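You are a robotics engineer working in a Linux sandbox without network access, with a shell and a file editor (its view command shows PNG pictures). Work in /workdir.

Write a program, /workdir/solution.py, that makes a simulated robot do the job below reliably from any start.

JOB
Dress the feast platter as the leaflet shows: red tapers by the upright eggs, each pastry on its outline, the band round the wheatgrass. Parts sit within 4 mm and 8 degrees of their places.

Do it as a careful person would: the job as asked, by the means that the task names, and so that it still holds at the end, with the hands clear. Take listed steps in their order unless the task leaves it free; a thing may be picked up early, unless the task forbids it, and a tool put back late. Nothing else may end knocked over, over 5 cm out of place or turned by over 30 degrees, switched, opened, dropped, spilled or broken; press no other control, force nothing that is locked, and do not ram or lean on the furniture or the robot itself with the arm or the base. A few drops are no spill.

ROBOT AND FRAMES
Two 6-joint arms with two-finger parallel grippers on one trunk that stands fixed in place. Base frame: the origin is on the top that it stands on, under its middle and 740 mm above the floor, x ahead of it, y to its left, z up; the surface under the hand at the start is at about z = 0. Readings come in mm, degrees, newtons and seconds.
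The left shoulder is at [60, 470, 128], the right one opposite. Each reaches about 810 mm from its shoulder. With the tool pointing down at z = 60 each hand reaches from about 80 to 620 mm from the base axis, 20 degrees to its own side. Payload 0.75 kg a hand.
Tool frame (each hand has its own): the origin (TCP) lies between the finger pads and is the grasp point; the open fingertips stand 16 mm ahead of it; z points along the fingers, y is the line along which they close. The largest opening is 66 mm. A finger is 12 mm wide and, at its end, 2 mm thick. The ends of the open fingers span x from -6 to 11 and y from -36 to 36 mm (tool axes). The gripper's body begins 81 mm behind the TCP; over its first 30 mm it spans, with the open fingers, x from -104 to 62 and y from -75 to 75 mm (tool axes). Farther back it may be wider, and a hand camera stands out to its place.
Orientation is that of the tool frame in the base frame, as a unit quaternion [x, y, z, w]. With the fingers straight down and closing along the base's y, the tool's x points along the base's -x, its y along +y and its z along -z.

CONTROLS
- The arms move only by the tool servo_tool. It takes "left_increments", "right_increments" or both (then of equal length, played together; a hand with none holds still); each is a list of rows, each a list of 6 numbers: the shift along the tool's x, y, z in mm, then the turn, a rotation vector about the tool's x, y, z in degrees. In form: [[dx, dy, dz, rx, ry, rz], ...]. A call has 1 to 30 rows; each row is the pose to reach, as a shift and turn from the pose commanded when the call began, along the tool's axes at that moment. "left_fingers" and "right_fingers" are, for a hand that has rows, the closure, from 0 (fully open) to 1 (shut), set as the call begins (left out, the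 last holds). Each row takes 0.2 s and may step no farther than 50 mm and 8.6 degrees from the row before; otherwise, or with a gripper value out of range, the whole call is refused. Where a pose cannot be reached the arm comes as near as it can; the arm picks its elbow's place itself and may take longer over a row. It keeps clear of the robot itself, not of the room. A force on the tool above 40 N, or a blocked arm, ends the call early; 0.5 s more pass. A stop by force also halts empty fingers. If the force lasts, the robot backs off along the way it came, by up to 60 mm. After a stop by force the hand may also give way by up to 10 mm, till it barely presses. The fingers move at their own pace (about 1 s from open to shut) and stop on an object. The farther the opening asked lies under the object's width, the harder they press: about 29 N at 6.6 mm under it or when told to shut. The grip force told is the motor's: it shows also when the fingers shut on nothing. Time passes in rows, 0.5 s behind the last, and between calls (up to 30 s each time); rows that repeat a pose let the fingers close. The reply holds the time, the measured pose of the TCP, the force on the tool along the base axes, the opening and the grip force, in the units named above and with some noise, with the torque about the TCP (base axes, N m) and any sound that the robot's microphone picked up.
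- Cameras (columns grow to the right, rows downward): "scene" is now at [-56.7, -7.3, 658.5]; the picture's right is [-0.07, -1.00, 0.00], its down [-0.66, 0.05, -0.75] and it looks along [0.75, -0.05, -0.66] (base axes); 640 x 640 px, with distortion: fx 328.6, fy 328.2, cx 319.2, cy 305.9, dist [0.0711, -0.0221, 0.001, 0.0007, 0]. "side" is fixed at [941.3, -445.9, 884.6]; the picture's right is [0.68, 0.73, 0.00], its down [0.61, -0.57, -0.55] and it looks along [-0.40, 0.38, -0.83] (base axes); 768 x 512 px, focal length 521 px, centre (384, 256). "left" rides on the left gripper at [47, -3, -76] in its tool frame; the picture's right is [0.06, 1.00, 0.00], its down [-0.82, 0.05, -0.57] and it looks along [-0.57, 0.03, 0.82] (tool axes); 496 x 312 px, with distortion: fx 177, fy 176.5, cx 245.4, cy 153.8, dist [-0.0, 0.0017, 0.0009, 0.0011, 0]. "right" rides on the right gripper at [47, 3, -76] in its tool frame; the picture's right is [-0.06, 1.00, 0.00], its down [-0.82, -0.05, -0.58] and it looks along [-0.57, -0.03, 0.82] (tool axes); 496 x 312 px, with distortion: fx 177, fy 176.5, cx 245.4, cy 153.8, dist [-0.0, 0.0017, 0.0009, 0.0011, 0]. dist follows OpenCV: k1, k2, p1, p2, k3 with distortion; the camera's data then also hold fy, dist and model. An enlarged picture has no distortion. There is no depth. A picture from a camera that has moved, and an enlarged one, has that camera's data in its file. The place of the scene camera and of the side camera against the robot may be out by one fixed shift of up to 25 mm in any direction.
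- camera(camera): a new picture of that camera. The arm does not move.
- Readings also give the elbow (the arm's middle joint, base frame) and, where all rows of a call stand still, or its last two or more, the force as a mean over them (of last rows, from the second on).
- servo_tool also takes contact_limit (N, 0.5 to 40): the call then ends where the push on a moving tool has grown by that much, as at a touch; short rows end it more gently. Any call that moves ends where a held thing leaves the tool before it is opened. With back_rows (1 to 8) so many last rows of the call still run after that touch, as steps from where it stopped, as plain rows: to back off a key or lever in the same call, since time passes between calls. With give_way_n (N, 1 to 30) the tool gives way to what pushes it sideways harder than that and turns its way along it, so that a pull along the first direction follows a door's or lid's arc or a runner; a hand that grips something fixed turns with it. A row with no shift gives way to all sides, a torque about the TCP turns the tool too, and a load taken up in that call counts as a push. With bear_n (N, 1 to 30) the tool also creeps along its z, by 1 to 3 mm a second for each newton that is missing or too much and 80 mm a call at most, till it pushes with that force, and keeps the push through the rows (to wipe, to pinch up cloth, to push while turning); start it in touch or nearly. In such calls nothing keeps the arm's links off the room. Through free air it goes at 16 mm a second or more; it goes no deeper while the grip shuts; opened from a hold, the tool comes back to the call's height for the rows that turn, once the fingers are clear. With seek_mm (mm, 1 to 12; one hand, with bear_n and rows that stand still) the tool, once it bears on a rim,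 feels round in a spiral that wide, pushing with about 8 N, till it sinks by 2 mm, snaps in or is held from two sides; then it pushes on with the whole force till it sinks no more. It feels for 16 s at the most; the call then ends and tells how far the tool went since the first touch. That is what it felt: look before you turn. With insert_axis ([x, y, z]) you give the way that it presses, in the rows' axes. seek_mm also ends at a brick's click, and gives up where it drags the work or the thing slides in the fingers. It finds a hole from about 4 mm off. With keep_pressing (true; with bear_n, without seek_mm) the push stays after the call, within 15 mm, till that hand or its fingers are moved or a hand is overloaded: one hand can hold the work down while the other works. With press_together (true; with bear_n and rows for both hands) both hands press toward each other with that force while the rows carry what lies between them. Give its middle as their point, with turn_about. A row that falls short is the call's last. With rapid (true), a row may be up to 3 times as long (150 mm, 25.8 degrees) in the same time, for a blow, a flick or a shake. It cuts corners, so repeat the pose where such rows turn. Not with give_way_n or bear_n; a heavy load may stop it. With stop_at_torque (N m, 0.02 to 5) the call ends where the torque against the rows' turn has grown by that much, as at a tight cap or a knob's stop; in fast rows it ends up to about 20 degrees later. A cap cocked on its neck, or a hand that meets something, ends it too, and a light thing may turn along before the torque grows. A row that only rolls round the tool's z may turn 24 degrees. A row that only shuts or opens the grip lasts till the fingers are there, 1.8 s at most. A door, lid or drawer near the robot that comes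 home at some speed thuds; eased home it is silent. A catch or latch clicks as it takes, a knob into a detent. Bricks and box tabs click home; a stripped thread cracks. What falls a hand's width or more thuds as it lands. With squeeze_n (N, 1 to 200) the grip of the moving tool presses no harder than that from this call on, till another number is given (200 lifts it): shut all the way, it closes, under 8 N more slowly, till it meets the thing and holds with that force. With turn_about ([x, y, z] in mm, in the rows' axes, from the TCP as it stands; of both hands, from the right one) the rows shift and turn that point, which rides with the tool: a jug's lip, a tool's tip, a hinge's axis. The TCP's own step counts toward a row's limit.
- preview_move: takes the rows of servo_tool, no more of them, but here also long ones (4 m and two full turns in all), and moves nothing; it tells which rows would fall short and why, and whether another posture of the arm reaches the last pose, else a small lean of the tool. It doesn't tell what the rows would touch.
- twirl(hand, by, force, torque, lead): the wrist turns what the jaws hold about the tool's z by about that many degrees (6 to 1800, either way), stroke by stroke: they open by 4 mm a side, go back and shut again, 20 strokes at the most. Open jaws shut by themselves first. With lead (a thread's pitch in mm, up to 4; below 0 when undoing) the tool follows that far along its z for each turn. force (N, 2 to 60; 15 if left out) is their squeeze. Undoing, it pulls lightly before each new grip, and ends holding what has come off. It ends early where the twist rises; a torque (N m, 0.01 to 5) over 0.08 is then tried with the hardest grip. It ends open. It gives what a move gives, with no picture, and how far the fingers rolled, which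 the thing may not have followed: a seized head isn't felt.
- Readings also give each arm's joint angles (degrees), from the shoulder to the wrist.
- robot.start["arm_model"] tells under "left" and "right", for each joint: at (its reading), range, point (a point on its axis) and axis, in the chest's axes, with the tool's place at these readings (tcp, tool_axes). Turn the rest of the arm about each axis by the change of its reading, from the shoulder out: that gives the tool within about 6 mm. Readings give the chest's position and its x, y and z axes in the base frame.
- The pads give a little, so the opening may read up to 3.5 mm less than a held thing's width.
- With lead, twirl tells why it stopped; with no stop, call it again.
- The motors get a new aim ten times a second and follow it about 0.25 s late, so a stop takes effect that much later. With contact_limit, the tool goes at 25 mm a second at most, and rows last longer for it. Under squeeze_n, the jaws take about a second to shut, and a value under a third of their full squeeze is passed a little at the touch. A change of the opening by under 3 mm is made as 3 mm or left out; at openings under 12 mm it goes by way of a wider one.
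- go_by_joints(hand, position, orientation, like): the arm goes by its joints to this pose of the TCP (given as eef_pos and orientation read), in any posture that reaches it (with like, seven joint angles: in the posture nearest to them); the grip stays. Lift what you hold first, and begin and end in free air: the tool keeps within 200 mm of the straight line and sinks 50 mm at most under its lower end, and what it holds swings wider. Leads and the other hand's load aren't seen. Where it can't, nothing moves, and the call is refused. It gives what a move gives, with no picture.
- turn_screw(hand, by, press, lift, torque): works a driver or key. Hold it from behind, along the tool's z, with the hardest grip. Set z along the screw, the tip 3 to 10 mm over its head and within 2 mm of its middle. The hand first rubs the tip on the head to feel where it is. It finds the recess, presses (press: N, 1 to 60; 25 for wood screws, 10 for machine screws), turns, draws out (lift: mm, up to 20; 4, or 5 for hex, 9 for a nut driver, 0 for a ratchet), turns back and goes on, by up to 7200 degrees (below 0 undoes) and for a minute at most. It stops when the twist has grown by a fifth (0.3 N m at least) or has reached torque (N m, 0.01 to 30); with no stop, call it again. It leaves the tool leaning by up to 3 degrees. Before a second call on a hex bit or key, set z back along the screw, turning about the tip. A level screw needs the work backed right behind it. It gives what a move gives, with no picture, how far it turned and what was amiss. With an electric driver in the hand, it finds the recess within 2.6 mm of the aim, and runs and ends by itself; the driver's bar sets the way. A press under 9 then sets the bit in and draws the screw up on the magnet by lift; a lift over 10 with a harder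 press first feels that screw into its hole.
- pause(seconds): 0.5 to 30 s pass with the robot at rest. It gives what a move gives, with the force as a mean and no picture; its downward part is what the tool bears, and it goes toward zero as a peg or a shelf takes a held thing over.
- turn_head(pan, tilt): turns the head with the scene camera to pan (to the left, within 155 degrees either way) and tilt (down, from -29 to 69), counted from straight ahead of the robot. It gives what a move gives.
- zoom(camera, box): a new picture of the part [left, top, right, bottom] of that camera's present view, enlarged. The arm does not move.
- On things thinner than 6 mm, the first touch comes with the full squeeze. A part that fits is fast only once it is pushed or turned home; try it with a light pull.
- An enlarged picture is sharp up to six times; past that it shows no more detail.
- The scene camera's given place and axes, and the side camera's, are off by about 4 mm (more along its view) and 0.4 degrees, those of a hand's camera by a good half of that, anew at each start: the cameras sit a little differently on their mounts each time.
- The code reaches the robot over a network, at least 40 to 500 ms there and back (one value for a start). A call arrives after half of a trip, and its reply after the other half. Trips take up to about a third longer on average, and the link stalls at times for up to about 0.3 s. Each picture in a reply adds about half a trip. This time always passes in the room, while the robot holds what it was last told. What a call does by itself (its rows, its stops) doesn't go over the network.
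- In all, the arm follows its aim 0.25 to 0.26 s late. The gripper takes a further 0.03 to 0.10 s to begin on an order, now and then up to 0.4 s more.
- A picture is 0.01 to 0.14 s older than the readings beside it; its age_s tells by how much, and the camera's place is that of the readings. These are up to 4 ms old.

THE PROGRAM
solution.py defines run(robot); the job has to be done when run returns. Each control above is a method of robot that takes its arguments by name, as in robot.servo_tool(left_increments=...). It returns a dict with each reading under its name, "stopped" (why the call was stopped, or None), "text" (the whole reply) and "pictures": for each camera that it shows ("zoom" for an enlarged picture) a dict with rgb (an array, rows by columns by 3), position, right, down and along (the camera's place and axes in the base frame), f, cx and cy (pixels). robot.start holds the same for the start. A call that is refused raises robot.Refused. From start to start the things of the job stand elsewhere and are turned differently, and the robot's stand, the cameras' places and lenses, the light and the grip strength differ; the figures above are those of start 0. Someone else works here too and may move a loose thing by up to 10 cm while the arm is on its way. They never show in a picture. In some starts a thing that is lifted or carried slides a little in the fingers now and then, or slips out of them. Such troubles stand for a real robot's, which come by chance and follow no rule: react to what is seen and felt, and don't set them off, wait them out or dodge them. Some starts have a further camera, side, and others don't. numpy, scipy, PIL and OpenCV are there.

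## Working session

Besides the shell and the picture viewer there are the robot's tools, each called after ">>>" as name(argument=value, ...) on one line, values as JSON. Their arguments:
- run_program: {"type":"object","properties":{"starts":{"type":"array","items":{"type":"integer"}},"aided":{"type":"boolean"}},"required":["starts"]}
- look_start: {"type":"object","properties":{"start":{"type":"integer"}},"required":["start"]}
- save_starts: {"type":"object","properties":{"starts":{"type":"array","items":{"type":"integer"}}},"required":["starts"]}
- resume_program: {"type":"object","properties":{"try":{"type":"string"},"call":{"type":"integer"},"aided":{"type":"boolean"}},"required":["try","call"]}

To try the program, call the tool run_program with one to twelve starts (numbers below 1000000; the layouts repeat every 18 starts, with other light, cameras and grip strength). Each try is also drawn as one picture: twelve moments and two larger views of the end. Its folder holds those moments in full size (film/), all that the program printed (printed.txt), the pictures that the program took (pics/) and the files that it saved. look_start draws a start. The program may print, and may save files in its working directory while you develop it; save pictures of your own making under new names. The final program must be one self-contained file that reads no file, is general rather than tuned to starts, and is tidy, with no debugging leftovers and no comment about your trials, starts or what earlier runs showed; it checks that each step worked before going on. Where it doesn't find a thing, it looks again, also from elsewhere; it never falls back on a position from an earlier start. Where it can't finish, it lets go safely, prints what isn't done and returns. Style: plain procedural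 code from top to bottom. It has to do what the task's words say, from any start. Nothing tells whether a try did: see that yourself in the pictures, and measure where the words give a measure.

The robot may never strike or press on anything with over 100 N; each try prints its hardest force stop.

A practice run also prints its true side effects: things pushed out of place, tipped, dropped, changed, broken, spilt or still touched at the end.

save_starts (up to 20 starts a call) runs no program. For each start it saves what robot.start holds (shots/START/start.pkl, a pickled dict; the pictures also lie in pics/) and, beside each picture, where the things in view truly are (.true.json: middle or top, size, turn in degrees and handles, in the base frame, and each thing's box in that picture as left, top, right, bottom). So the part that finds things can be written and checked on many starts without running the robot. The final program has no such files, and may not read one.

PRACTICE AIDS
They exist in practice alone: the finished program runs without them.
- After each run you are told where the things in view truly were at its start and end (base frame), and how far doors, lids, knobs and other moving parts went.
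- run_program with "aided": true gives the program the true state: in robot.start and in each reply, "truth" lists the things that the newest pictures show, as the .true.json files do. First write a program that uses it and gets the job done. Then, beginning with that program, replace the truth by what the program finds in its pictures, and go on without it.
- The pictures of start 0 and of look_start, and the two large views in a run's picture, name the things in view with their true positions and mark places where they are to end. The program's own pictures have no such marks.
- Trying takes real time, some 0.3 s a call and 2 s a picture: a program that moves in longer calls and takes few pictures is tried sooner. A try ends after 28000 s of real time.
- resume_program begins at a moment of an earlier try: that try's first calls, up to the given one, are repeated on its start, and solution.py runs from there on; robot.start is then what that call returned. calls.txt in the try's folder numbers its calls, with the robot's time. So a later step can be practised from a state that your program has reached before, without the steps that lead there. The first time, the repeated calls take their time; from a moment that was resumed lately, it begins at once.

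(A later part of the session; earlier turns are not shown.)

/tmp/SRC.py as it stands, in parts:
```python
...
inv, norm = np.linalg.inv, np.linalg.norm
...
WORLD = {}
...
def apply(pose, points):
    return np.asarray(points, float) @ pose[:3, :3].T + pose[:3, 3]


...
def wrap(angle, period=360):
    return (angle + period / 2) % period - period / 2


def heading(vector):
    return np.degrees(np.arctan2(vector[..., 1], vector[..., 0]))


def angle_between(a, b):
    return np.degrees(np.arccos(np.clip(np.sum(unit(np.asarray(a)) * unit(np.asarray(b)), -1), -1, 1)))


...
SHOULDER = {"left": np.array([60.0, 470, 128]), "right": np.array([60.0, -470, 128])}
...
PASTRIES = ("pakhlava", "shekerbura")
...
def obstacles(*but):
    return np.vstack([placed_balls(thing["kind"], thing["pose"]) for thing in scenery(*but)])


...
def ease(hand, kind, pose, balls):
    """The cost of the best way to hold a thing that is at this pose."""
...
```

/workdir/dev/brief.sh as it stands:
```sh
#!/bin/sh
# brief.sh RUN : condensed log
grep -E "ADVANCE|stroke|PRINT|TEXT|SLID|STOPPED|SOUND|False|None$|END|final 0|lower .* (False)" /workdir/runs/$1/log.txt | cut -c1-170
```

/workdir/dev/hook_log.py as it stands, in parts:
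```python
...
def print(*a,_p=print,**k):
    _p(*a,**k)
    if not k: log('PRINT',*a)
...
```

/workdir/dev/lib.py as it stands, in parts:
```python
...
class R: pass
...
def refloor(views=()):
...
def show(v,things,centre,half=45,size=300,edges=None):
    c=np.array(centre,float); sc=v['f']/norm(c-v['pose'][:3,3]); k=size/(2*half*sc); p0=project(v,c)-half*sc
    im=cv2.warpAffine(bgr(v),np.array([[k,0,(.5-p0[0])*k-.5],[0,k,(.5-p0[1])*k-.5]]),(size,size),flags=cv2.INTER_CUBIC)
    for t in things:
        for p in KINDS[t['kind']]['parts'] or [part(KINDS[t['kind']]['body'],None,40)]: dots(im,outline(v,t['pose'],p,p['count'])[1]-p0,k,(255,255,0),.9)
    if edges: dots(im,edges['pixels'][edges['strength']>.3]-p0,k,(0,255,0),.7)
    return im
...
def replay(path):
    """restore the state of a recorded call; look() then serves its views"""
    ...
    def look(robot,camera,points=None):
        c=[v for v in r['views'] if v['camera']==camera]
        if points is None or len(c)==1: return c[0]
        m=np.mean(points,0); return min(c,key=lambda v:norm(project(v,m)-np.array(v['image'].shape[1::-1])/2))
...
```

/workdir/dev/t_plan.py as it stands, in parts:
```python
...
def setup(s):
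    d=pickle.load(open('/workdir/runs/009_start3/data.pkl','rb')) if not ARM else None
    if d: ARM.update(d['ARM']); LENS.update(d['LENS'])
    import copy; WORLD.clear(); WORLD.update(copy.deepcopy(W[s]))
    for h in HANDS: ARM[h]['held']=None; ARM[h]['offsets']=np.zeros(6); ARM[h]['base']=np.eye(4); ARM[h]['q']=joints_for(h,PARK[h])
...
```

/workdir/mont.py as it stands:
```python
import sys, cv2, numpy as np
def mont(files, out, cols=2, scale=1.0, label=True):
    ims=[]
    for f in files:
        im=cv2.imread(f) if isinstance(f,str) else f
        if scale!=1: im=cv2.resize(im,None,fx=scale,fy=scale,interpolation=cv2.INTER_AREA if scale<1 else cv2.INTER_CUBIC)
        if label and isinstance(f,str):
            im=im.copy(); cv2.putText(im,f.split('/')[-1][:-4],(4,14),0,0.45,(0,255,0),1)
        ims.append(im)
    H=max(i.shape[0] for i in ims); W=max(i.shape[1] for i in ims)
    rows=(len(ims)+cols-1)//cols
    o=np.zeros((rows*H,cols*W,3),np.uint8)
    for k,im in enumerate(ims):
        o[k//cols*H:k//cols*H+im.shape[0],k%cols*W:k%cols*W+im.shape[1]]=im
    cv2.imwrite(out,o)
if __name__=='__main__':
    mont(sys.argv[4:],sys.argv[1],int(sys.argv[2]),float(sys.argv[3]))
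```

View /workdir/start0/pics/000_scene.png

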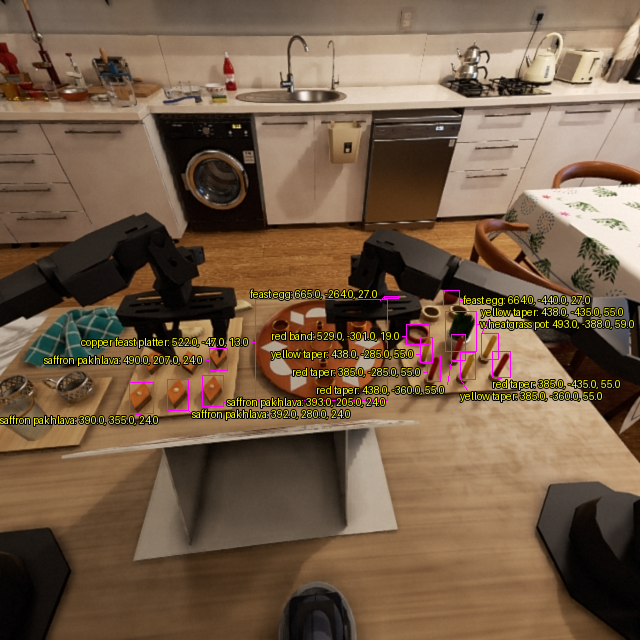

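```bash
cd /workdir; ls runs/016_start10 | head -30; ls runs/016_start10 | wc -l; ls dev; cat dev/ov.py dev/recs.py dev/t_plan.py; ls shots/0; cat shots/0/pics/*scene.true.json | head -60
```

```text
calls.txt
film
film.png
log.txt
moves.pkl
pics
printed.txt
rec0010_find_platter.pkl
rec0010_survey.pkl
rec0035_find_platter.pkl
rec0036_find_platter.pkl
rec0036_survey.pkl
rec0061_find_platter.pkl
rec0062_find_platter.pkl
rec0062_survey.pkl
rec0065_inspect.pkl
rec0072_has_slid.pkl
rec0074_find_platter.pkl
rec0075_has_slid.pkl
rec0080_has_slid.pkl
rec0082_has_slid.pkl
rec0086_find_platter.pkl
rec0086_survey.pkl
rec0089_inspect.pkl
rec0099_has_slid.pkl
rec0102_find_platter.pkl
rec0103_has_slid.pkl
rec0106_has_slid.pkl
rec0108_has_slid.pkl
rec0112_find_platter.pkl
327
base.py
brief.sh
collect1.py
ctx.sh
ed.py
errfit.py
expA.py
expB.py
expC.py
hook_collect.py
hook_log.py
hook_settle.py
hook_short.py
hook_survey.py
lib.py
ov.py
plot.py
recs.py
seg.sh
shape.py
t_held.py
t_inspect.py
t_plan.py
t_search.py
viz.py
worlds.pkl
worlds18.pkl
exec(open('/workdir/dev/lib.py').read())
def overlay(path,k=0,size=640):
    r=replay(path); v=r['views'][k]; im=bgr(v)
    for t in scenery():
        if t['kind'] in LOOSE+('leaflet',):
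            for p in (KINDS[t['kind']]['parts'] if t['kind']!='leaflet' else [part(SHEET,None,200)]): dots(im,outline(v,t['pose'],p,p['count'])[1],1,(255,255,0),.9)
    return cv2.resize(im,(size,size*im.shape[0]//im.shape[1]))
if __name__=='__main__':
    cv2.imwrite('/tmp/a.png',np.hstack([overlay(*( (p.split(':')[0],int(p.split(':')[1])) if ':' in p else (p,))) for p in sys.argv[1:]]))
# recs.py OUT cols rec.pkl[:k] ... : montage of the recorded views
exec(open('/workdir/dev/lib.py').read())
ims=[]
for p in sys.argv[3:]:
    p,_,k=p.partition(':'); r=pickle.load(open(p,'rb'))
    for v in ([r['views'][int(k)]] if k else r['views']):
        im=bgr(view_of(v)); im=cv2.resize(im,(480,int(480*im.shape[0]/im.shape[1])),interpolation=cv2.INTER_AREA); im=np.pad(im,((0,480-im.shape[0]),(0,0),(0,0)))
        cv2.putText(im,os.path.basename(p)[3:-4],(4,14),0,.5,(0,255,255),1); ims.append(im)
c=int(sys.argv[2]); ims+=[0*ims[0]]*(-len(ims)%c)
cv2.imwrite(sys.argv[1],np.vstack([np.hstack(ims[i:i+c]) for i in range(0,len(ims),c)]))
exec(open('/workdir/dev/lib.py').read())
W=pickle.load(open('dev/worlds18.pkl','rb'))
def setup(s):
    d=pickle.load(open('/workdir/runs/009_start3/data.pkl','rb')) if not ARM else None
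    if d: ARM.update(d['ARM']); LENS.update(d['LENS'])
    import copy; WORLD.clear(); WORLD.update(copy.deepcopy(W[s]))
    for h in HANDS: ARM[h]['held']=None; ARM[h]['offsets']=np.zeros(6); ARM[h]['base']=np.eye(4); ARM[h]['q']=joints_for(h,PARK[h])
def lean(T): return angle_between(T[:3,2],[0,0,-1])
if __name__=='__main__':
  for s in map(int,sys.argv[1:]):
    setup(s); print('start',s)
    for kinds in STEPS:
        h=KINDS[kinds[0]]['hand']
        for n in range(20):
            sl=open_slots(kinds)
            if not sl: break
            balls=obstacles(); t0=time.time()
            es=[ease(h,k,WORLD['platter']@x,balls) for k,x in sl]
            if min(es)>4:
                k,x=sl[0]; a=heading(SHOULDER[h]-WORLD['platter'][:3,3])-heading((WORLD['platter']@x)[:3,3]-WORLD['platter'][:3,3])
                move_platter(WORLD['platter']@turn('z',a)); print('  turn',np.round(es,1)); continue
            kind=sl[np.argmin(es)][0]; goals=[WORLD['platter']@x for (k,x),e in zip(sl,es) if k==kind and e<=4]
            T=[t for t in WORLD['things'] if t['kind']==kind and not in_place(t)]
            if not T: break
            t=min(T,key=lambda t:ease(h,kind,t['pose'],obstacles(t))); t1=time.time()
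            p=plan_move(h,t,goals); t2=time.time()
            if p is None: print('  NO PLAN',kind,t['pose'][:3,3]); t['pose']=goals[0]; continue
            if len(p['cost'])>2 or sum(c[0] for c in p['cost'])+p['cost'][0][1]>5 or t2-t0>2: print('  ',kind,'d%.0f'%norm((t['pose'][:3,3]-SHOULDER[h])[:2]),'lean %.0f %.0f'%(lean(p['take']),lean(p['put'])),p['opening'],p['release'],np.array(p['cost']).T.round(1).tolist(),'%.1fs %.1fs'%(t1-t0,t2-t1))
            t['pose']=p['goal']
pics
start.pkl
{"time_s": 0.0, "things": [{"name": "copper feast platter", "centre": [522.0, -47.0, 13.0], "size": [336.0, 336.0, 25.0], "yaw": 89.0, "tilt": 0, "foot_top_z": [0.0, 25.0], "box": [255, 299, 387, 400]}, {"name": "wheatgrass pot", "centre": [493.0, -388.0, 59.0], "size": [57.0, 57.0, 98.0], "yaw": -92.0, "tilt": 0, "foot_top_z": [10.0, 108.0], "box": [445, 311, 476, 351]}, {"name": "red band", "centre": [529.0, -301.0, 19.0], "size": [57.0, 57.0, 18.0], "yaw": 31.0, "tilt": 0, "foot_top_z": [10.0, 28.0], "box": [406, 324, 429, 344]}, {"name": "red taper", "centre": [385.0, -435.0, 55.0], "size": [12.0, 12.0, 90.0], "yaw": 90.0, "tilt": 0, "foot_top_z": [10.0, 100.0], "box": [492, 351, 510, 377]}, {"name": "red taper", "centre": [385.0, -285.0, 55.0], "size": [12.0, 12.0, 90.0], "yaw": 90.0, "tilt": 0, "foot_top_z": [10.0, 100.0], "box": [427, 355, 440, 381]}, {"name": "red taper", "centre": [438.0, -360.0, 55.0], "size": [12.0, 12.0, 90.0], "yaw": 90.0, "tilt": 0, "foot_top_z": [10.0, 100.0], "box": [451, 334, 465, 360]}, {"name": "yellow taper", "centre": [385.0, -360.0, 55.0], "size": [12.0, 12.0, 90.0], "yaw": 90.0, "tilt": 0, "foot_top_z": [10.0, 100.0], "box": [460, 352, 475, 379]}, {"name": "yellow taper", "centre": [438.0, -435.0, 55.0], "size": [12.0, 12.0, 90.0], "yaw": 90.0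, "tilt": 0, "foot_top_z": [10.0, 100.0], "box": [481, 333, 498, 359]}, {"name": "yellow taper", "centre": [438.0, -285.0, 55.0], "size": [12.0, 12.0, 90.0], "yaw": 90.0, "tilt": 0, "foot_top_z": [10.0, 100.0], "box": [420, 337, 432, 362]}, {"name": "feast egg", "centre": [664.0, -440.0, 27.0], "size": [42.0, 42.0, 53.0], "yaw": 16.0, "tilt": 0, "foot_top_z": [0.0, 53.0], "box": [443, 290, 459, 305]}, {"name": "feast egg", "centre": [697.0, -354.0, 19.0], "size": [42.0, 42.0, 53.0], "yaw": -104.0, "tilt": 101, "foot_top_z": [-15.0, 53.0]}, {"name": "feast egg", "centre": [665.0, -264.0, 27.0], "size": [42.0, 42.0, 53.0], "yaw": -50.0, "tilt": 0, "foot_top_z": [0.0, 53.0], "box": [384, 296, 398, 298]}, {"name": "saffron pakhlava", "centre": [393.0, 205.0, 24.0], "size": [66.0, 40.0, 28.0], "yaw": -179.0, "tilt": 0, "foot_top_z": [10.0, 38.0], "box": [202, 375, 223, 406]}, {"name": "saffron pakhlava", "centre": [392.0, 280.0, 24.0], "size": [66.0, 40.0, 28.0], "yaw": -179.0, "tilt": 0, "foot_top_z": [10.0, 38.0], "box": [167, 379, 188, 410]}, {"name": "saffron pakhlava", "centre": [390.0, 355.0, 24.0], "size": [66.0, 40.0, 28.0], "yaw": -179.0, "tilt": 0, "foot_top_z": [10.0, 38.0], "box": [129, 382, 153, 413]}, {"name": "saffron pakhlava", "centre": [490.0, 207.0, 24.0], "size": [66.0, 40.0, 28.0], "yaw": -179.0, "tilt": 0, "foot_top_z": [10.0, 38.0], "box": [209, 348, 227, 370]}]}
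```

```bash
cd /workdir; for s in 7 9; do dev/brief.sh 016_start$s | head -40 | cut -c1-150; grep -m3 survey runs/016_start$s/log.txt; done; python dev/recs.py /tmp/a.png 4 runs/016_start7/rec0010_survey.pkl
```

```text
  67/ 41  124s ADVANCE ('pot',)
  70/ 42  134s  inspect False change [ 0. -0.  0.  0. -0. -0.] 
  70/ 42  134s PRINT Trouble: the yellow taper is no longer where it was
  80/ 47  146s ADVANCE ('pot',)
  87/ 48  166s PRINT Trouble: the fingers missed the yellow taper
 100/ 56  178s ADVANCE ('pot',)
 109/ 57  201s PRINT Trouble: the fingers missed the yellow taper
 122/ 65  213s ADVANCE ('pot',)
 124/ 66  221s  inspect False change [ 0. -0. -0.  0.  0.  0.] 
 124/ 66  221s PRINT Trouble: the pot is no longer where it was
 133/ 71  229s ADVANCE ('pot',)
 153/ 79  271s ADVANCE ('band',)
 156/ 80  280s  inspect False change [ 0.  0. -0.  0. -0.  0.] 
 156/ 80  280s PRINT Trouble: the yellow taper is no longer where it was
 166/ 85  293s ADVANCE ('band',)
 168/ 86  301s  inspect False change [-0.  0. -0.  0.  0.  0.] 
 168/ 86  301s PRINT Trouble: the yellow taper is no longer where it was
 177/ 91  312s ADVANCE ('band',)
 179/ 92  321s  inspect False change [ 0.  0. -0.  0. -0. -0.] 
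 179/ 92  321s PRINT Trouble: the yellow taper is no longer where it was
 188/ 97  332s ADVANCE ('band',)
 209/104  367s   lower 69 False [0.6 1.2 0.6] 1.0 deg
 224/112  387s ADVANCE ('red taper', 'yellow taper')
 226/113  395s  inspect False change [ 0.  0. -0.  0.  0.  0.] 
 226/113  395s PRINT Trouble: the yellow taper is no longer where it was
 235/118  407s ADVANCE ('red taper', 'yellow taper')
 237/119  415s  inspect False change [ 0. -0.  0.  0. -0.  0.] 
 237/119  415s PRINT Trouble: the yellow taper is no longer where it was
 246/124  427s ADVANCE ('red taper', 'yellow taper')
 248/125  436s  inspect False change [ 0.  0.  0.  0. -0. -0.] 
 248/125  436s PRINT Trouble: the yellow taper is no longer where it was
 257/130  447s ADVANCE ('red taper', 'yellow taper')
 286/141  494s ADVANCE ('red taper', 'yellow taper')
 288/142  502s  inspect False change [ 0.  0.  0.  0. -0. -0.] 
 288/142  502s PRINT Trouble: the yellow taper is no longer where it was
 297/147  513s ADVANCE ('red taper', 'yellow taper')
 299/148  522s  inspect False change [ 0.  0. -0.  0.  0.  0.] 
 299/148  522s PRINT Trouble: the yellow taper is no longer where it was
 308/153  533s ADVANCE ('red taper', 'yellow taper')
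 310/154  541s  inspect False change [-0. -0.  0.  0.  0.  0.] 
  18/ 14   11s survey missing {} | yel 96.0/1
  44/ 29   72s survey missing {} | yel 96.0/1
  67/ 41  124s survey missing {} | yel 96.0/1
  67/ 41  116s ADVANCE ('pot',)
  69/ 42  123s  inspect False change [ 0.  0. -0.  0.  0. -0.] 
  69/ 42  123s PRINT Trouble: the pakhlava is no longer where it was
  78/ 47  133s ADVANCE ('pot',)
  80/ 48  141s  inspect False change [ 0. -0.  0.  0. -0. -0.] 
  80/ 48  141s PRINT Trouble: the pakhlava is no longer where it was
  89/ 53  151s ADVANCE ('pot',)
  91/ 54  159s  inspect False change [-0. -0.  0.  0. -0.  0.] 
  91/ 54  159s PRINT Trouble: the pakhlava is no longer where it was
 100/ 59  169s ADVANCE ('pot',)
 112/ 63  192s   held SLID  s0.24/0.6 s0.50/0.5 s0.51/0.5 gap 54.7 moved [-2.1  0.1 -2.5] [-1.2 -1.6 -1.6]  err [ 1.2 -0.5 -5.8] tilt 3/1
 127/ 67  214s ADVANCE ('band',)
 129/ 68  221s  inspect False change [ 0. -0.  0.  0. -0. -0.] 
 129/ 68  221s PRINT Trouble: the pakhlava is no longer where it was
 138/ 73  231s ADVANCE ('band',)
 140/ 74  239s  inspect False change [-0.  0.  0. -0. -0. -0.] 
 140/ 74  239s PRINT Trouble: the pakhlava is no longer where it was
 149/ 79  249s ADVANCE ('band',)
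 151/ 80  256s  inspect False change [ 0. -0.  0.  0.  0. -0.] 
 151/ 80  256s PRINT Trouble: the pakhlava is no longer where it was
 160/ 85  266s ADVANCE ('band',)
 169/ 88  283s  plan band [ 540.1 -256.    86.5] ('lean 15 14 open None 66.0 final 0', [[0.0, 2.2, 0.9, 1.7], [0.0, 0.0, 0.0, 0.0]])
 182/ 95  304s ADVANCE ('band',)
 184/ 96  312s  inspect False change [ 0.  0.  0.  0. -0.  0.] 
 184/ 96  312s PRINT Trouble: the pakhlava is no longer where it was
 194/102  322s ADVANCE ('band',)
 196/103  330s  inspect False change [ 0. -0.  0.  0. -0. -0.] 
 196/103  330s PRINT Trouble: the pakhlava is no longer where it was
 206/109  340s ADVANCE ('band',)
 208/110  348s  inspect False change [-0. -0. -0.  0. -0. -0.] 
 208/110  348s PRINT Trouble: the pakhlava is no longer where it was
 218/116  358s ADVANCE ('band',)
 243/127  399s ADVANCE ('red taper', 'yellow taper')
 245/128  407s  inspect False change [ 0.  0.  0. -0.  0.  0.] 
 245/128  407s PRINT Trouble: the pakhlava is no longer where it was
 254/133  417s ADVANCE ('red taper', 'yellow taper')
 256/134  425s  inspect False change [ 0.  0.  0. -0.  0.  0.] 
 256/134  425s PRINT Trouble: the pakhlava is no longer where it was
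 265/139  435s ADVANCE ('red taper', 'yellow taper')
 267/140  442s  inspect False change [ 0.  0.  0.  0. -0.  0.] 
  18/ 14   11s survey missing {} | pak 49.9/62
  44/ 29   68s survey missing {} | pak 49.9/62
  67/ 41  116s survey missing {} | pak 49.9/62
```

View /tmp/a.png

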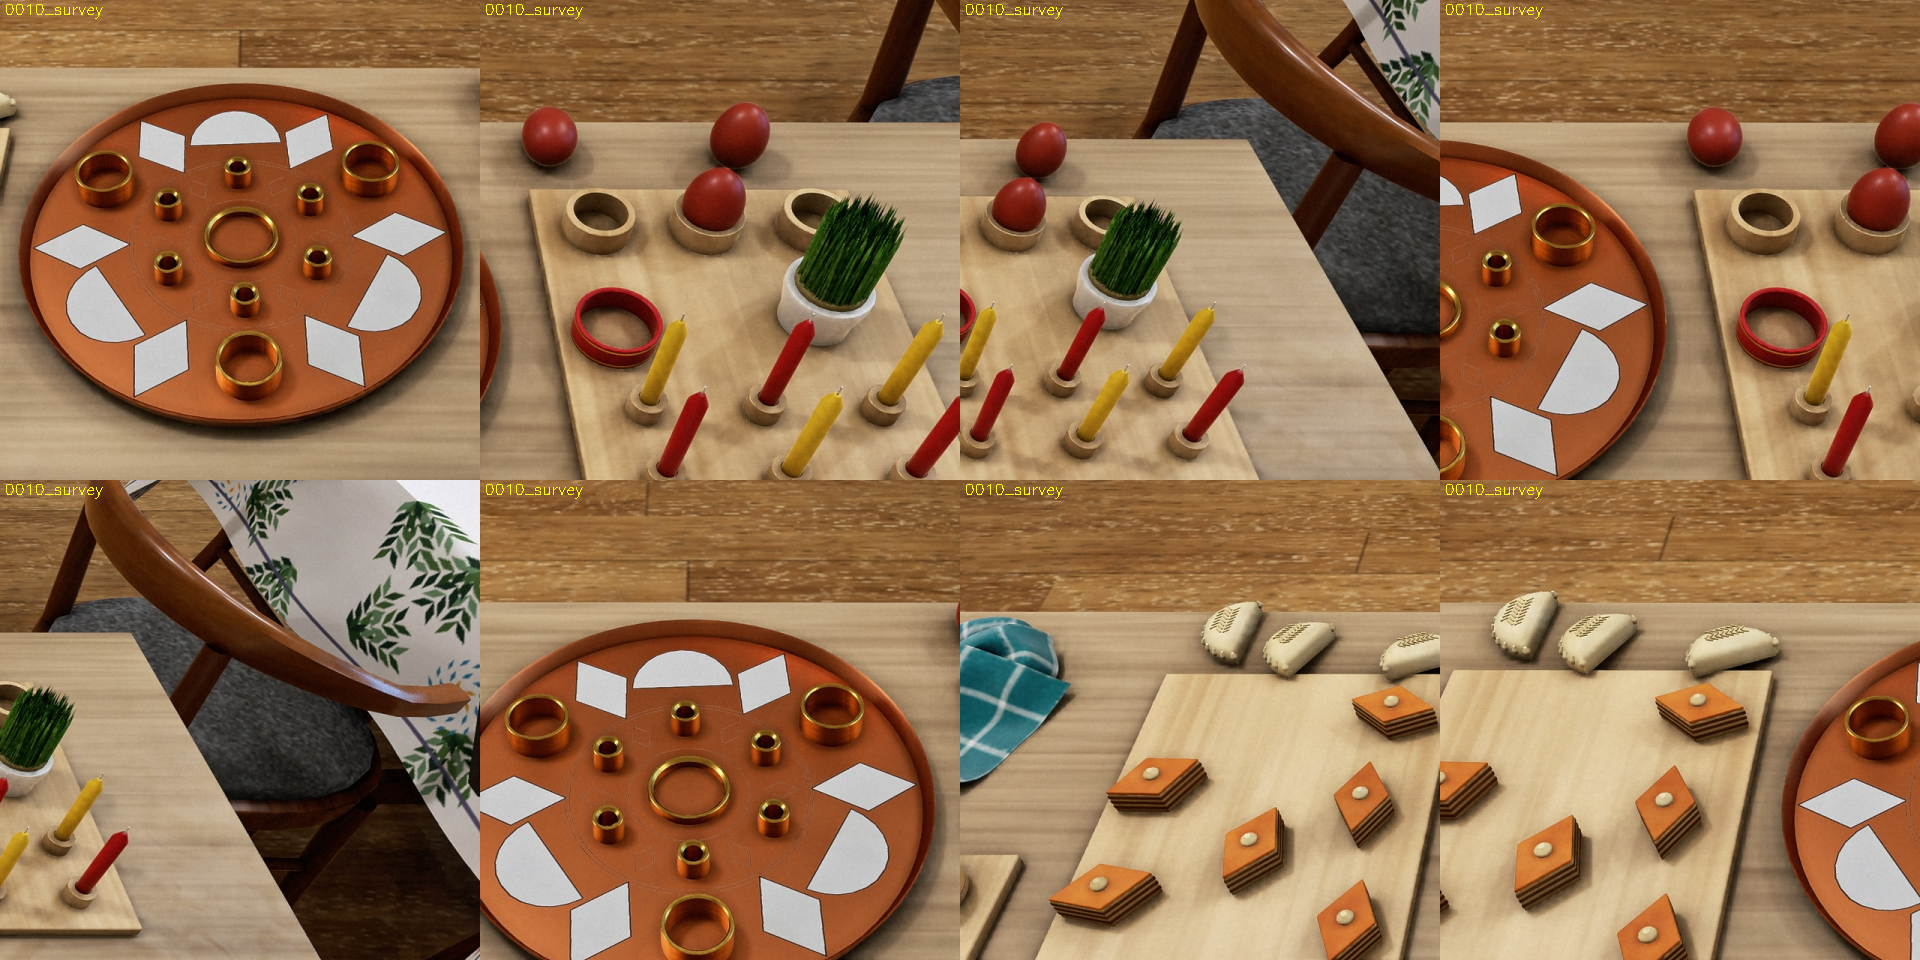

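```bash
cd /workdir; for s in 5 12 10; do echo == $s; grep -n "ADVANCE ('shek" runs/016_start$s/log.txt | head -1; awk '/ADVANCE \(.shek/{f=1} f' runs/016_start$s/log.txt | grep -v -E "route|ADVANCE|settle|platter moved|survey|lower|stroke|fingers .*right" | sed -E 's/ +/ /g' | cut -c1-175 | head -42; done
```

```text
== 5
410: 658/254 1125s ADVANCE ('shekerbura',)
 658/254 1125s plan shekerbura [604.9 290.5 10. ] ('lean 5 5 open 55 49 final 1', [[0.6, 0.4], [0.3, 0.3]])
 660/255 1132s inspect True change [-0.6 0.9 0.8 -0.4 1.8 -0.4] 
 660/255 1132s plan shekerbura [604. 289.9 10.8] ('lean 7 5 open 55 49 final 1', [[0.4, 0.4], [0.3, 0.3]])
 664/255 1140s fingers {'left': (0.0, 35.5, 3.2)}
 667/257 1142s held l0.60/0.8 s0.76/0.7 gap 35.5 moved [-0.1 -0.2 -0. ] [-0.5 -0.3 -0.1] 
 667/257 1142s plan shekerbura [604.5 290.1 46.6] None
 667/257 1142s PRINT Trouble: no way was found to move the shekerbura
 668/257 1144s fingers {'left': (0.0, 35.5, 3.4)}
 668/257 1144s plan shekerbura [604.5 290.1 46.6] None
 668/257 1144s PRINT Trouble: no way was found to move the shekerbura
 670/257 1148s fingers {'left': (45.5, 45.6, 0.1)}
 676/260 1155s plan shekerbura [605.7 290. 10.1] ('lean 5 5 open 55 49 final 1', [[1.0, 0.5], [0.3, 0.3]])
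 678/261 1163s inspect True change [-0.6 1.1 0.8 -0.2 1.8 0.1] 
 678/261 1163s plan shekerbura [604.7 289.4 10.8] ('lean 7 5 open 55 49 final 1', [[0.8, 0.5], [0.3, 0.3]])
 684/261 1172s fingers {'left': (0.0, 35.5, 2.9)}
 687/263 1174s held l0.61/0.8 s0.76/0.8 gap 35.5 moved [ 0.1 -0. -0.2] [-0.8 -0.3 0.2] 
 687/263 1174s plan shekerbura [604.4 290.1 45.2] ('lean 7 6 open None 44 final 1', [[0.0, 4.3], [0.0, 0.0]])
 691/266 1178s held l0.77/1.0 s0.79/0.9 gap 35.5 moved [-0.1 -0. -0.3] [-0. 0.5 -0.1] 
 695/267 1183s held l0.79/1.0 gap 35.5 moved [0. 0. 0.] [ 0. -0. -0.] 
 697/268 1184s held l0.76/1.0 gap 35.5 moved [ 0. -0. -0.] [ 0. 0. -0.] 
 698/268 1187s fingers {'left': (44.0, 44.5, 0.1)}
 734/278 1277s plan shekerbura [604.6 215.5 10.1] ('lean 10 9 open 55 49 final 1', [[0.6, 0.6], [0.3, 0.3]])
 736/279 1285s inspect True change [-0.8 1.3 0.9 0.5 2.3 -0.3] 
 736/279 1285s plan shekerbura [603.2 214.7 11. ] ('lean 11 9 open 55 49 final 1', [[0.5, 0.6], [0.3, 0.3]])
 741/279 1294s fingers {'left': (0.0, 35.1, 2.8)}
 744/281 1296s held l0.71/1.0 s0.79/0.7 gap 35.1 moved [-0. -0.1 -0.2] [-0.5 -0.6 0.3] 
 744/281 1296s plan shekerbura [603. 214.7 43.5] ('lean 10 9 open None 49 final 1', [[0.0, 1.3], [0.0, 0.0]])
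 748/284 1299s held l0.78/1.0 s0.80/0.8 gap 35.1 moved [ 0.2 0.2 -0.5] [-0.4 0.1 0.2] 
 752/285 1303s held l0.78/1.0 gap 35.1 moved [0. 0. 0.] [0. 0. 0.] 
 754/286 1304s held l0.77/1.0 gap 35.1 moved [ 0. 0. -0.] [ 0. 0. -0.] 
 755/286 1306s fingers {'left': (49.0, 49.1, 0.0)}
 766/289 1336s STOPPED stopped in row 6 (right hand): the held thing left the tool; the commanded pose is now the measured one
 769/290 1340s PRINT Trouble: turning the platter was stopped: stopped in row 6 (right hand): the held thing left the tool; the commanded pose is now the measured one
 770/290 1342s fingers {'left': (25.6, 25.4, 0.1)}
 777/292 1354s plan shekerbura [684. 281.6 0. ] ('lean 32 32 open 66 66 final 0', [[3.4, 2.1, 0.8, 2.2], [1.9, 1.9, 0.3, 0.3]])
 779/293 1362s inspect True change [ 0.1 -0.4 0.6 0.3 -0.6 -0. ] 
 779/293 1362s plan shekerbura [683.9 281.3 0.6] ('lean 33 32 open 66 66 final 0', [[2.7, 2.1, 0.8, 2.2], [1.9, 1.9, 0.3, 0.3]])
 787/293 1376s fingers {'left': (0.0, 39.0, 2.7)}
 790/295 1377s held SLID l0.35/0.9 s0.00/0.0 l0.66/1.0 l0.66/1.0 s0.34/0.0 gap 39.0 moved [-5.4 -1.3 0.5] [-0.8 3.6 2.6] 
 790/295 1377s plan shekerbura [688.8 282.1 38.6] None
 790/295 1377s PRINT Trouble: no way was found to move the shekerbura
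 791/295 1380s fingers {'left': (0.0, 39.0, 2.9)}
== 12
444: 729/270 1340s ADVANCE ('shekerbura',)
 729/270 1340s plan shekerbura [572.1 308.9 10. ] ('lean 5 5 open 55 49 final 1', [[0.7, 0.5], [0.3, 0.3]])
 731/271 1347s inspect True change [-0.2 -1.7 0.6 -0.9 1. 0.7] 
 731/271 1347s plan shekerbura [571. 310.2 10.6] ('lean 6 5 open 55 49 final 1', [[0.4, 0.5], [0.3, 0.3]])
 739/271 1360s fingers {'left': (0.0, 34.4, 3.8)}
 742/273 1362s held l0.68/1.0 s0.54/0.3 gap 34.4 moved [-1. -0.2 0.2] [ 0. 0.1 -0.5] 
 742/273 1362s plan shekerbura [570.6 309.2 41.4] ('lean 6 5 open None 49 final 1', [[0.0, 0.8], [0.0, 0.0]])
 746/276 1368s held l0.84/0.9 s0.61/0.6 gap 34.4 moved [ 0.6 -0.7 0.3] [0.2 0.1 0.5] 
 749/277 1373s held l0.84/1.0 gap 34.4 moved [ 0. 0. -0.] [-0. -0. 0.] 
 752/278 1376s held l0.87/1.0 gap 34.4 moved [ 0. -0. -0.] [-0. -0. 0.] 
 753/278 1378s fingers {'left': (49.0, 49.4, 0.0)}
 768/282 1414s STOPPED stopped in row 6 (left hand): the held thing left the tool; the commanded pose is now the measured one
 771/283 1418s PRINT Trouble: turning the platter was stopped: stopped in row 6 (left hand): the held thing left the tool; the commanded pose is now the measured one
 772/283 1420s fingers {'left': (26.0, 26.0, 0.0)}
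 826/295 1536s plan shekerbura [688.7 315.4 0.1] ('lean 24 24 open 66 66 final 0', [[1.0, 0.5, 0.2, 0.8], [0.5, 0.5, 0.3, 0.3]])
 828/296 1544s inspect True change [-0.1 2.1 0.9 0.4 1.9 -0.3] 
 828/296 1544s plan shekerbura [687. 314.2 1. ] ('lean 24 24 open 55 55 final 0', [[0.9, 0.5, 0.2, 0.8], [0.0, 0.0, 0.3, 0.3]])
 837/296 1558s fingers {'left': (0.0, 34.0, 2.7)}
 840/298 1560s held l0.84/1.0 s0.18/0.2 gap 34.0 moved [-0.1 0.5 -0.2] [-0. 0. 0.7] 
 840/298 1560s plan shekerbura [684.2 313.7 31. ] ('lean 23 25 open None 55 final 0', [[0.0, 0.5, 0.2, 1.2], [0.0, 0.0, 0.3, 0.3]])
 845/301 1570s held l0.77/1.0 s0.62/0.9 gap 34.0 moved [ 0. 0.4 -0.4] [-0.6 -0.2 -0.1] 
 848/302 1574s held l0.83/1.0 gap 34.0 moved [-0. -0. -0.] [-0. 0. -0.] 
 850/303 1576s held l0.82/1.0 gap 34.0 moved [0. 0. 0.] [ 0. -0. 0.] 
 851/303 1578s fingers {'left': (55.0, 55.0, 0.0)}
 855/305 1586s plan shekerbura [537.4 270.4 10.2] ('lean 9 9 open 55 49 final 1', [[0.6, 0.8], [0.3, 0.3]])
 857/306 1595s inspect True change [-1. 0.7 0.2 0.2 1.5 0.6] 
 857/306 1595s plan shekerbura [537.3 271.6 10.3] ('lean 10 9 open 55 49 final 1', [[0.3, 0.8], [0.3, 0.3]])
 862/306 1604s fingers {'left': (0.0, 35.1, 4.3)}
 865/308 1606s held l0.57/1.0 s0.71/0.7 gap 35.1 moved [-0.5 0.5 0.3] [ 0. -0.1 -0.1] 
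 865/308 1606s plan shekerbura [536.3 269.4 47.3] ('lean 10 10 open None 49 final 1', [[0.0, 3.2], [0.0, 0.0]])
 870/311 1618s held l0.63/1.0 s0.59/0.2 gap 35.1 moved [-0.6 -0.1 -0.3] [-0.1 -0.3 0.1] 
 877/312 1627s held l0.59/1.0 gap 35.1 moved [-0. -0. -0.] [-0. -0. -0.] 
 879/313 1629s held l0.64/1.0 gap 35.1 moved [0. 0. 0.] [-0. -0. -0.] 
 880/313 1631s fingers {'left': (49.0, 49.1, 0.0)}
 891/316 1661s STOPPED stopped in row 7 (left hand): the held thing left the tool; the commanded pose is now the measured one
 894/317 1664s PRINT Trouble: turning the platter was stopped: stopped in row 7 (left hand): the held thing left the tool; the commanded pose is now the measured one
 895/317 1667s fingers {'left': (26.0, 26.0, 0.1)}
 902/319 1680s plan shekerbura [637.5 217.9 6.8] ('lean 40 48 open 66 66 final 0', [[4.8, 3.4, 1.2, 2.5], [2.2, 2.2, 0.3, 0.3]])
 904/320 1688s inspect True change [-2.5 -0.2 0.3 -0.6 1.8 -1.6] 
 904/320 1688s plan shekerbura [635.3 218. 8.1] ('lean 41 48 open 66 66 final 0', [[5.2, 3.4, 1.2, 2.5], [2.2, 2.2, 0.3, 0.3]])
 914/320 1707s fingers {'left': (0.0, 26.2, 3.2)}
 915/320 1709s PRINT Trouble: the shekerbura is not in the hand
 916/320 1710s fingers {'left': (0.0, 0.2, 0.0)}
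== 10
560: 927/326 1623s ADVANCE ('shekerbura',)
 927/326 1623s plan shekerbura [626.7 355.9 10.1] ('lean 5 5 open 55 49 final 1', [[1.3, 1.5], [0.3, 0.3]])
 929/327 1630s inspect True change [-0.4 0.7 0.6 0.3 1.5 -0.2] 
 929/327 1630s plan shekerbura [626.1 355.5 10.7] ('lean 7 5 open 55 49 final 1', [[1.1, 1.5], [0.3, 0.3]])
 938/327 1644s fingers {'left': (0.0, 35.5, 3.0)}
 941/329 1646s held l0.73/1.0 s0.74/0.8 gap 35.5 moved [-0.2 -0. -0.1] [-0.6 -0.3 -0.1] 
 941/329 1646s plan shekerbura [625.8 354.3 41. ] ('lean 7 5 open None 49 final 1', [[0.0, 3.6], [0.0, 0.0]])
 946/332 1654s held l0.77/1.0 s0.46/0.1 gap 35.5 moved [-0. 0.1 -0.2] [ 0. -0.2 0.3] 
 954/333 1664s held l0.78/1.0 gap 35.5 moved [0. 0. 0.] [-0. -0. -0.] 
 958/334 1668s held l0.79/1.0 gap 35.5 moved [0. 0. 0.] [ 0. 0. -0.] 
 959/334 1670s fingers {'left': (49.0, 49.6, 0.0)}
 964/336 1680s plan shekerbura [604.6 284.4 10.1] ('lean 40 40 open 55 49 final 1', [[1.9, 2.4], [0.0, 0.0]])
 966/337 1687s inspect True change [-0.5 0.3 0.4 -0.1 0.9 0.1] 
 966/337 1687s plan shekerbura [604.1 284.8 10.5] ('lean 40 40 open 55 49 final 1', [[1.4, 2.4], [0.0, 0.0]])
 978/337 1704s fingers {'left': (0.0, 34.9, 3.4)}
 981/339 1706s held l0.55/1.0 s0.72/0.8 gap 34.9 moved [-0.3 0.4 0.4] [-0.6 0.9 -0.3] 
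 981/339 1706s plan shekerbura [603.9 285. 43. ] ('lean 40 41 open None 44 final 1', [[0.0, 4.1], [0.0, 0.0]])
 985/342 1711s held l0.57/1.0 s0.61/0.1 gap 34.9 moved [ 0.3 0.2 -0.1] [-0.5 0.3 -1.2] 
 988/343 1715s held l0.57/1.0 gap 34.9 moved [ 0. -0. 0.] [-0. 0. 0.] 
 991/344 1718s held l0.50/1.0 l0.54/1.0 l0.54/1.0 gap 34.9 moved [-0. 0. -0.] [ 0. -0. 0.] 
 992/344 1720s fingers {'left': (44.0, 43.8, 0.1)}
1021/352 1795s plan shekerbura [703. 206.3 4.3] ('lean 50 57 open 66 66 final 0', [[7.8, 8.3, 0.1, 0.7], [7.1, 7.1, 0.3, 0.3]])
1023/353 1803s inspect True change [ 7. -0.7 1.5 -1.9 -12.1 3.9] 
1023/353 1803s plan shekerbura [697.2 209.4 7.2] None
1023/353 1803s PRINT Trouble: no way was found to move the shekerbura
1024/353 1806s fingers {'left': (66.0, 65.6, 0.1)}
1030/356 1813s plan shekerbura [697.2 209.4 7.2] None
1030/356 1813s PRINT Trouble: no way was found to move the shekerbura
1035/359 1817s plan shekerbura [697.2 209.4 7.2] None
1035/359 1817s PRINT Trouble: no way was found to move the shekerbura
1040/362 1820s plan shekerbura [697.2 209.4 7.2] None
1040/362 1820s PRINT Trouble: no way was found to move the shekerbura
1045/365 1824s plan shekerbura [697.2 209.4 7.2] None
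1045/365 1824s PRINT Trouble: no way was found to move the shekerbura
1050/368 1827s plan shekerbura [697.2 209.4 7.2] None
1050/368 1827s PRINT Trouble: no way was found to move the shekerbura
1055/371 1831s plan shekerbura [697.2 209.4 7.2] None
1055/371 1831s PRINT Trouble: no way was found to move the shekerbura
1060/374 1834s plan shekerbura [697.2 209.4 7.2] None
1060/374 1834s PRINT Trouble: no way was found to move the shekerbura
1078/380 1882s PRINT Not done: a pakhlava is not in its place; a shekerbura is not in its place.
1078/380 1882s END wall 2297 {'servo_tool': 1759, 'go_by_joints': 26, 'zoom': 362}
```

```bash
cd /workdir; cat > /tmp/t.py <<'E'
exec(open('/workdir/dev/t_plan.py').read().split("if __name__")[0])
for s in range(18):
    setup(s); refloor(); b=WORLD['boards']
    print(s,'platter',WORLD['platter'][:2,3],'boards',b[0][:2,3],b[1][:2,3])
    for t in WORLD['things']:
        if t['kind'] in PASTRIES:
            d=norm((t['pose'][:3,3]-SHOULDER['left'])[:2])
            if d>640:
                rad=heading(t['pose'][:3,3]-SHOULDER['left'])
                print('    ',t['kind'],t['pose'][:3,3],'d %.0f yaw-radial %.0f tilt %.0f ease %.1f'%(d,wrap(heading(t['pose'][:3,0])-rad),angle_between(t['pose'][:3,2],[0,0,1]),ease('left',t['kind'],t['pose'],obstacles(*[x for x in WORLD['things'] if x is t or (t['kind']=='shekerbura' and x['kind']=='pakhlava')]))))
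E
python /tmp/t.py
```

```text
0 platter [516.  -52.9] boards [482.3 274.7] [ 494.7 -365.3]
     shekerbura [679.8 175.9  -0.2] d 686 yaw-radial 42 tilt 0 ease 2.1
1 platter [530.2 -43.3] boards [496.  270.6] [ 508.6 -362. ]
     shekerbura [705.  363.3   0.3] d 654 yaw-radial 109 tilt 1 ease 0.7
2 platter [525.2 -51.6] boards [503.2 266.8] [ 505.7 -371.3]
3 platter [536.  -44.9] boards [499.4 274.3] [ 532.5 -361.4]
     shekerbura [701.3 226.3  -0.1] d 686 yaw-radial -31 tilt 0 ease 4.5
4 platter [509.1 -35.5] boards [489.4 283.2] [ 487.7 -355.1]
     pakhlava [683.3 190.5   0.2] d 683 yaw-radial -132 tilt 0 ease 1.2
5 platter [506.6 -23.8] boards [505.3 288.6] [ 502.1 -348.8]
     shekerbura [683.7 282.1  -0.4] d 651 yaw-radial -11 tilt 0 ease 4.1
6 platter [526.4 -29.2] boards [503.7 289.1] [ 506.7 -347.9]
     shekerbura [695.6 247.9   0.2] d 673 yaw-radial 13 tilt 1 ease 4.7
7 platter [465.5  10.1] boards [439.8 323.9] [ 440.4 -314.2]
8 platter [506.1 -38.2] boards [473.3 289.3] [ 485.3 -357.4]
9 platter [503.7 -29. ] boards [494.6 291.9] [ 495.2 -345.8]
10 platter [505.7 -38. ] boards [531.1 273.8] [ 506.7 -361.9]
     shekerbura [704.7 206.8   3.5] d 696 yaw-radial 4 tilt 8 ease inf
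11 platter [539.7  14.6] boards [508.5 329. ] [ 508.6 -308.3]
     pakhlava [692.6 290.9   0.1] d 657 yaw-radial 31 tilt 1 ease 0.7
12 platter [540.2 -37.6] boards [486.3 287.1] [ 500.9 -354.3]
     shekerbura [688.1 315.1   0.1] d 647 yaw-radial 135 tilt 0 ease 1.1
13 platter [545.2 -37.8] boards [484.6 270.5] [ 497.6 -365.7]
     shekerbura [687.5 324.1   0. ] d 644 yaw-radial -73 tilt 0 ease 0.7
     shekerbura [675.6 239.5   0.2] d 657 yaw-radial -160 tilt 0 ease 2.1
14 platter [529.5 -29.7] boards [507.8 288.7] [ 508.1 -348.6]
     pakhlava [692.6 197.9   0.2] d 689 yaw-radial 24 tilt 0 ease 1.5
     shekerbura [700.8 353.1   0.1] d 651 yaw-radial 176 tilt 0 ease 4.6
15 platter [499.6 -43.7] boards [493.9 271.7] [ 495.5 -365.9]
     pakhlava [688.5 182.1   0. ] d 691 yaw-radial 103 tilt 0 ease 3.1
16 platter [518.1 -44.2] boards [494.8 275. ] [ 499.3 -363.3]
     pakhlava [689.4 278.4   0. ] d 658 yaw-radial -76 tilt 0 ease 2.3
     pakhlava [664.1 194.8   5.1] d 664 yaw-radial -174 tilt 9 ease 1.6
17 platter [538.7 -43.9] boards [512.6 278.1] [ 512.1 -359.1]
     shekerbura [706.5 327.6   0.2] d 662 yaw-radial -109 tilt 0 ease 0.9
```

```bash
cd /workdir; cat > /tmp/t.py <<'E'
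exec(open('/workdir/dev/lib.py').read())
ims=[]
for s in (10,12,6,9,5,13,0,4):
    r=replay('runs/016_start%d/rec0010_survey.pkl'%s); b=WORLD['boards'][0]; c=apply(b,[185,-45,5])
    v=look(None,'scene',np.array([[535,c[1],30.]]))
    im=show(v,[],c,105,480); cv2.putText(im,str(s),(5,25),0,.9,(0,255,255),2); ims.append(im)
cv2.imwrite('/tmp/a.png',np.vstack([np.hstack(ims[:4]),np.hstack(ims[4:])]))
E
python /tmp/t.py
```

```text
(no output)
```

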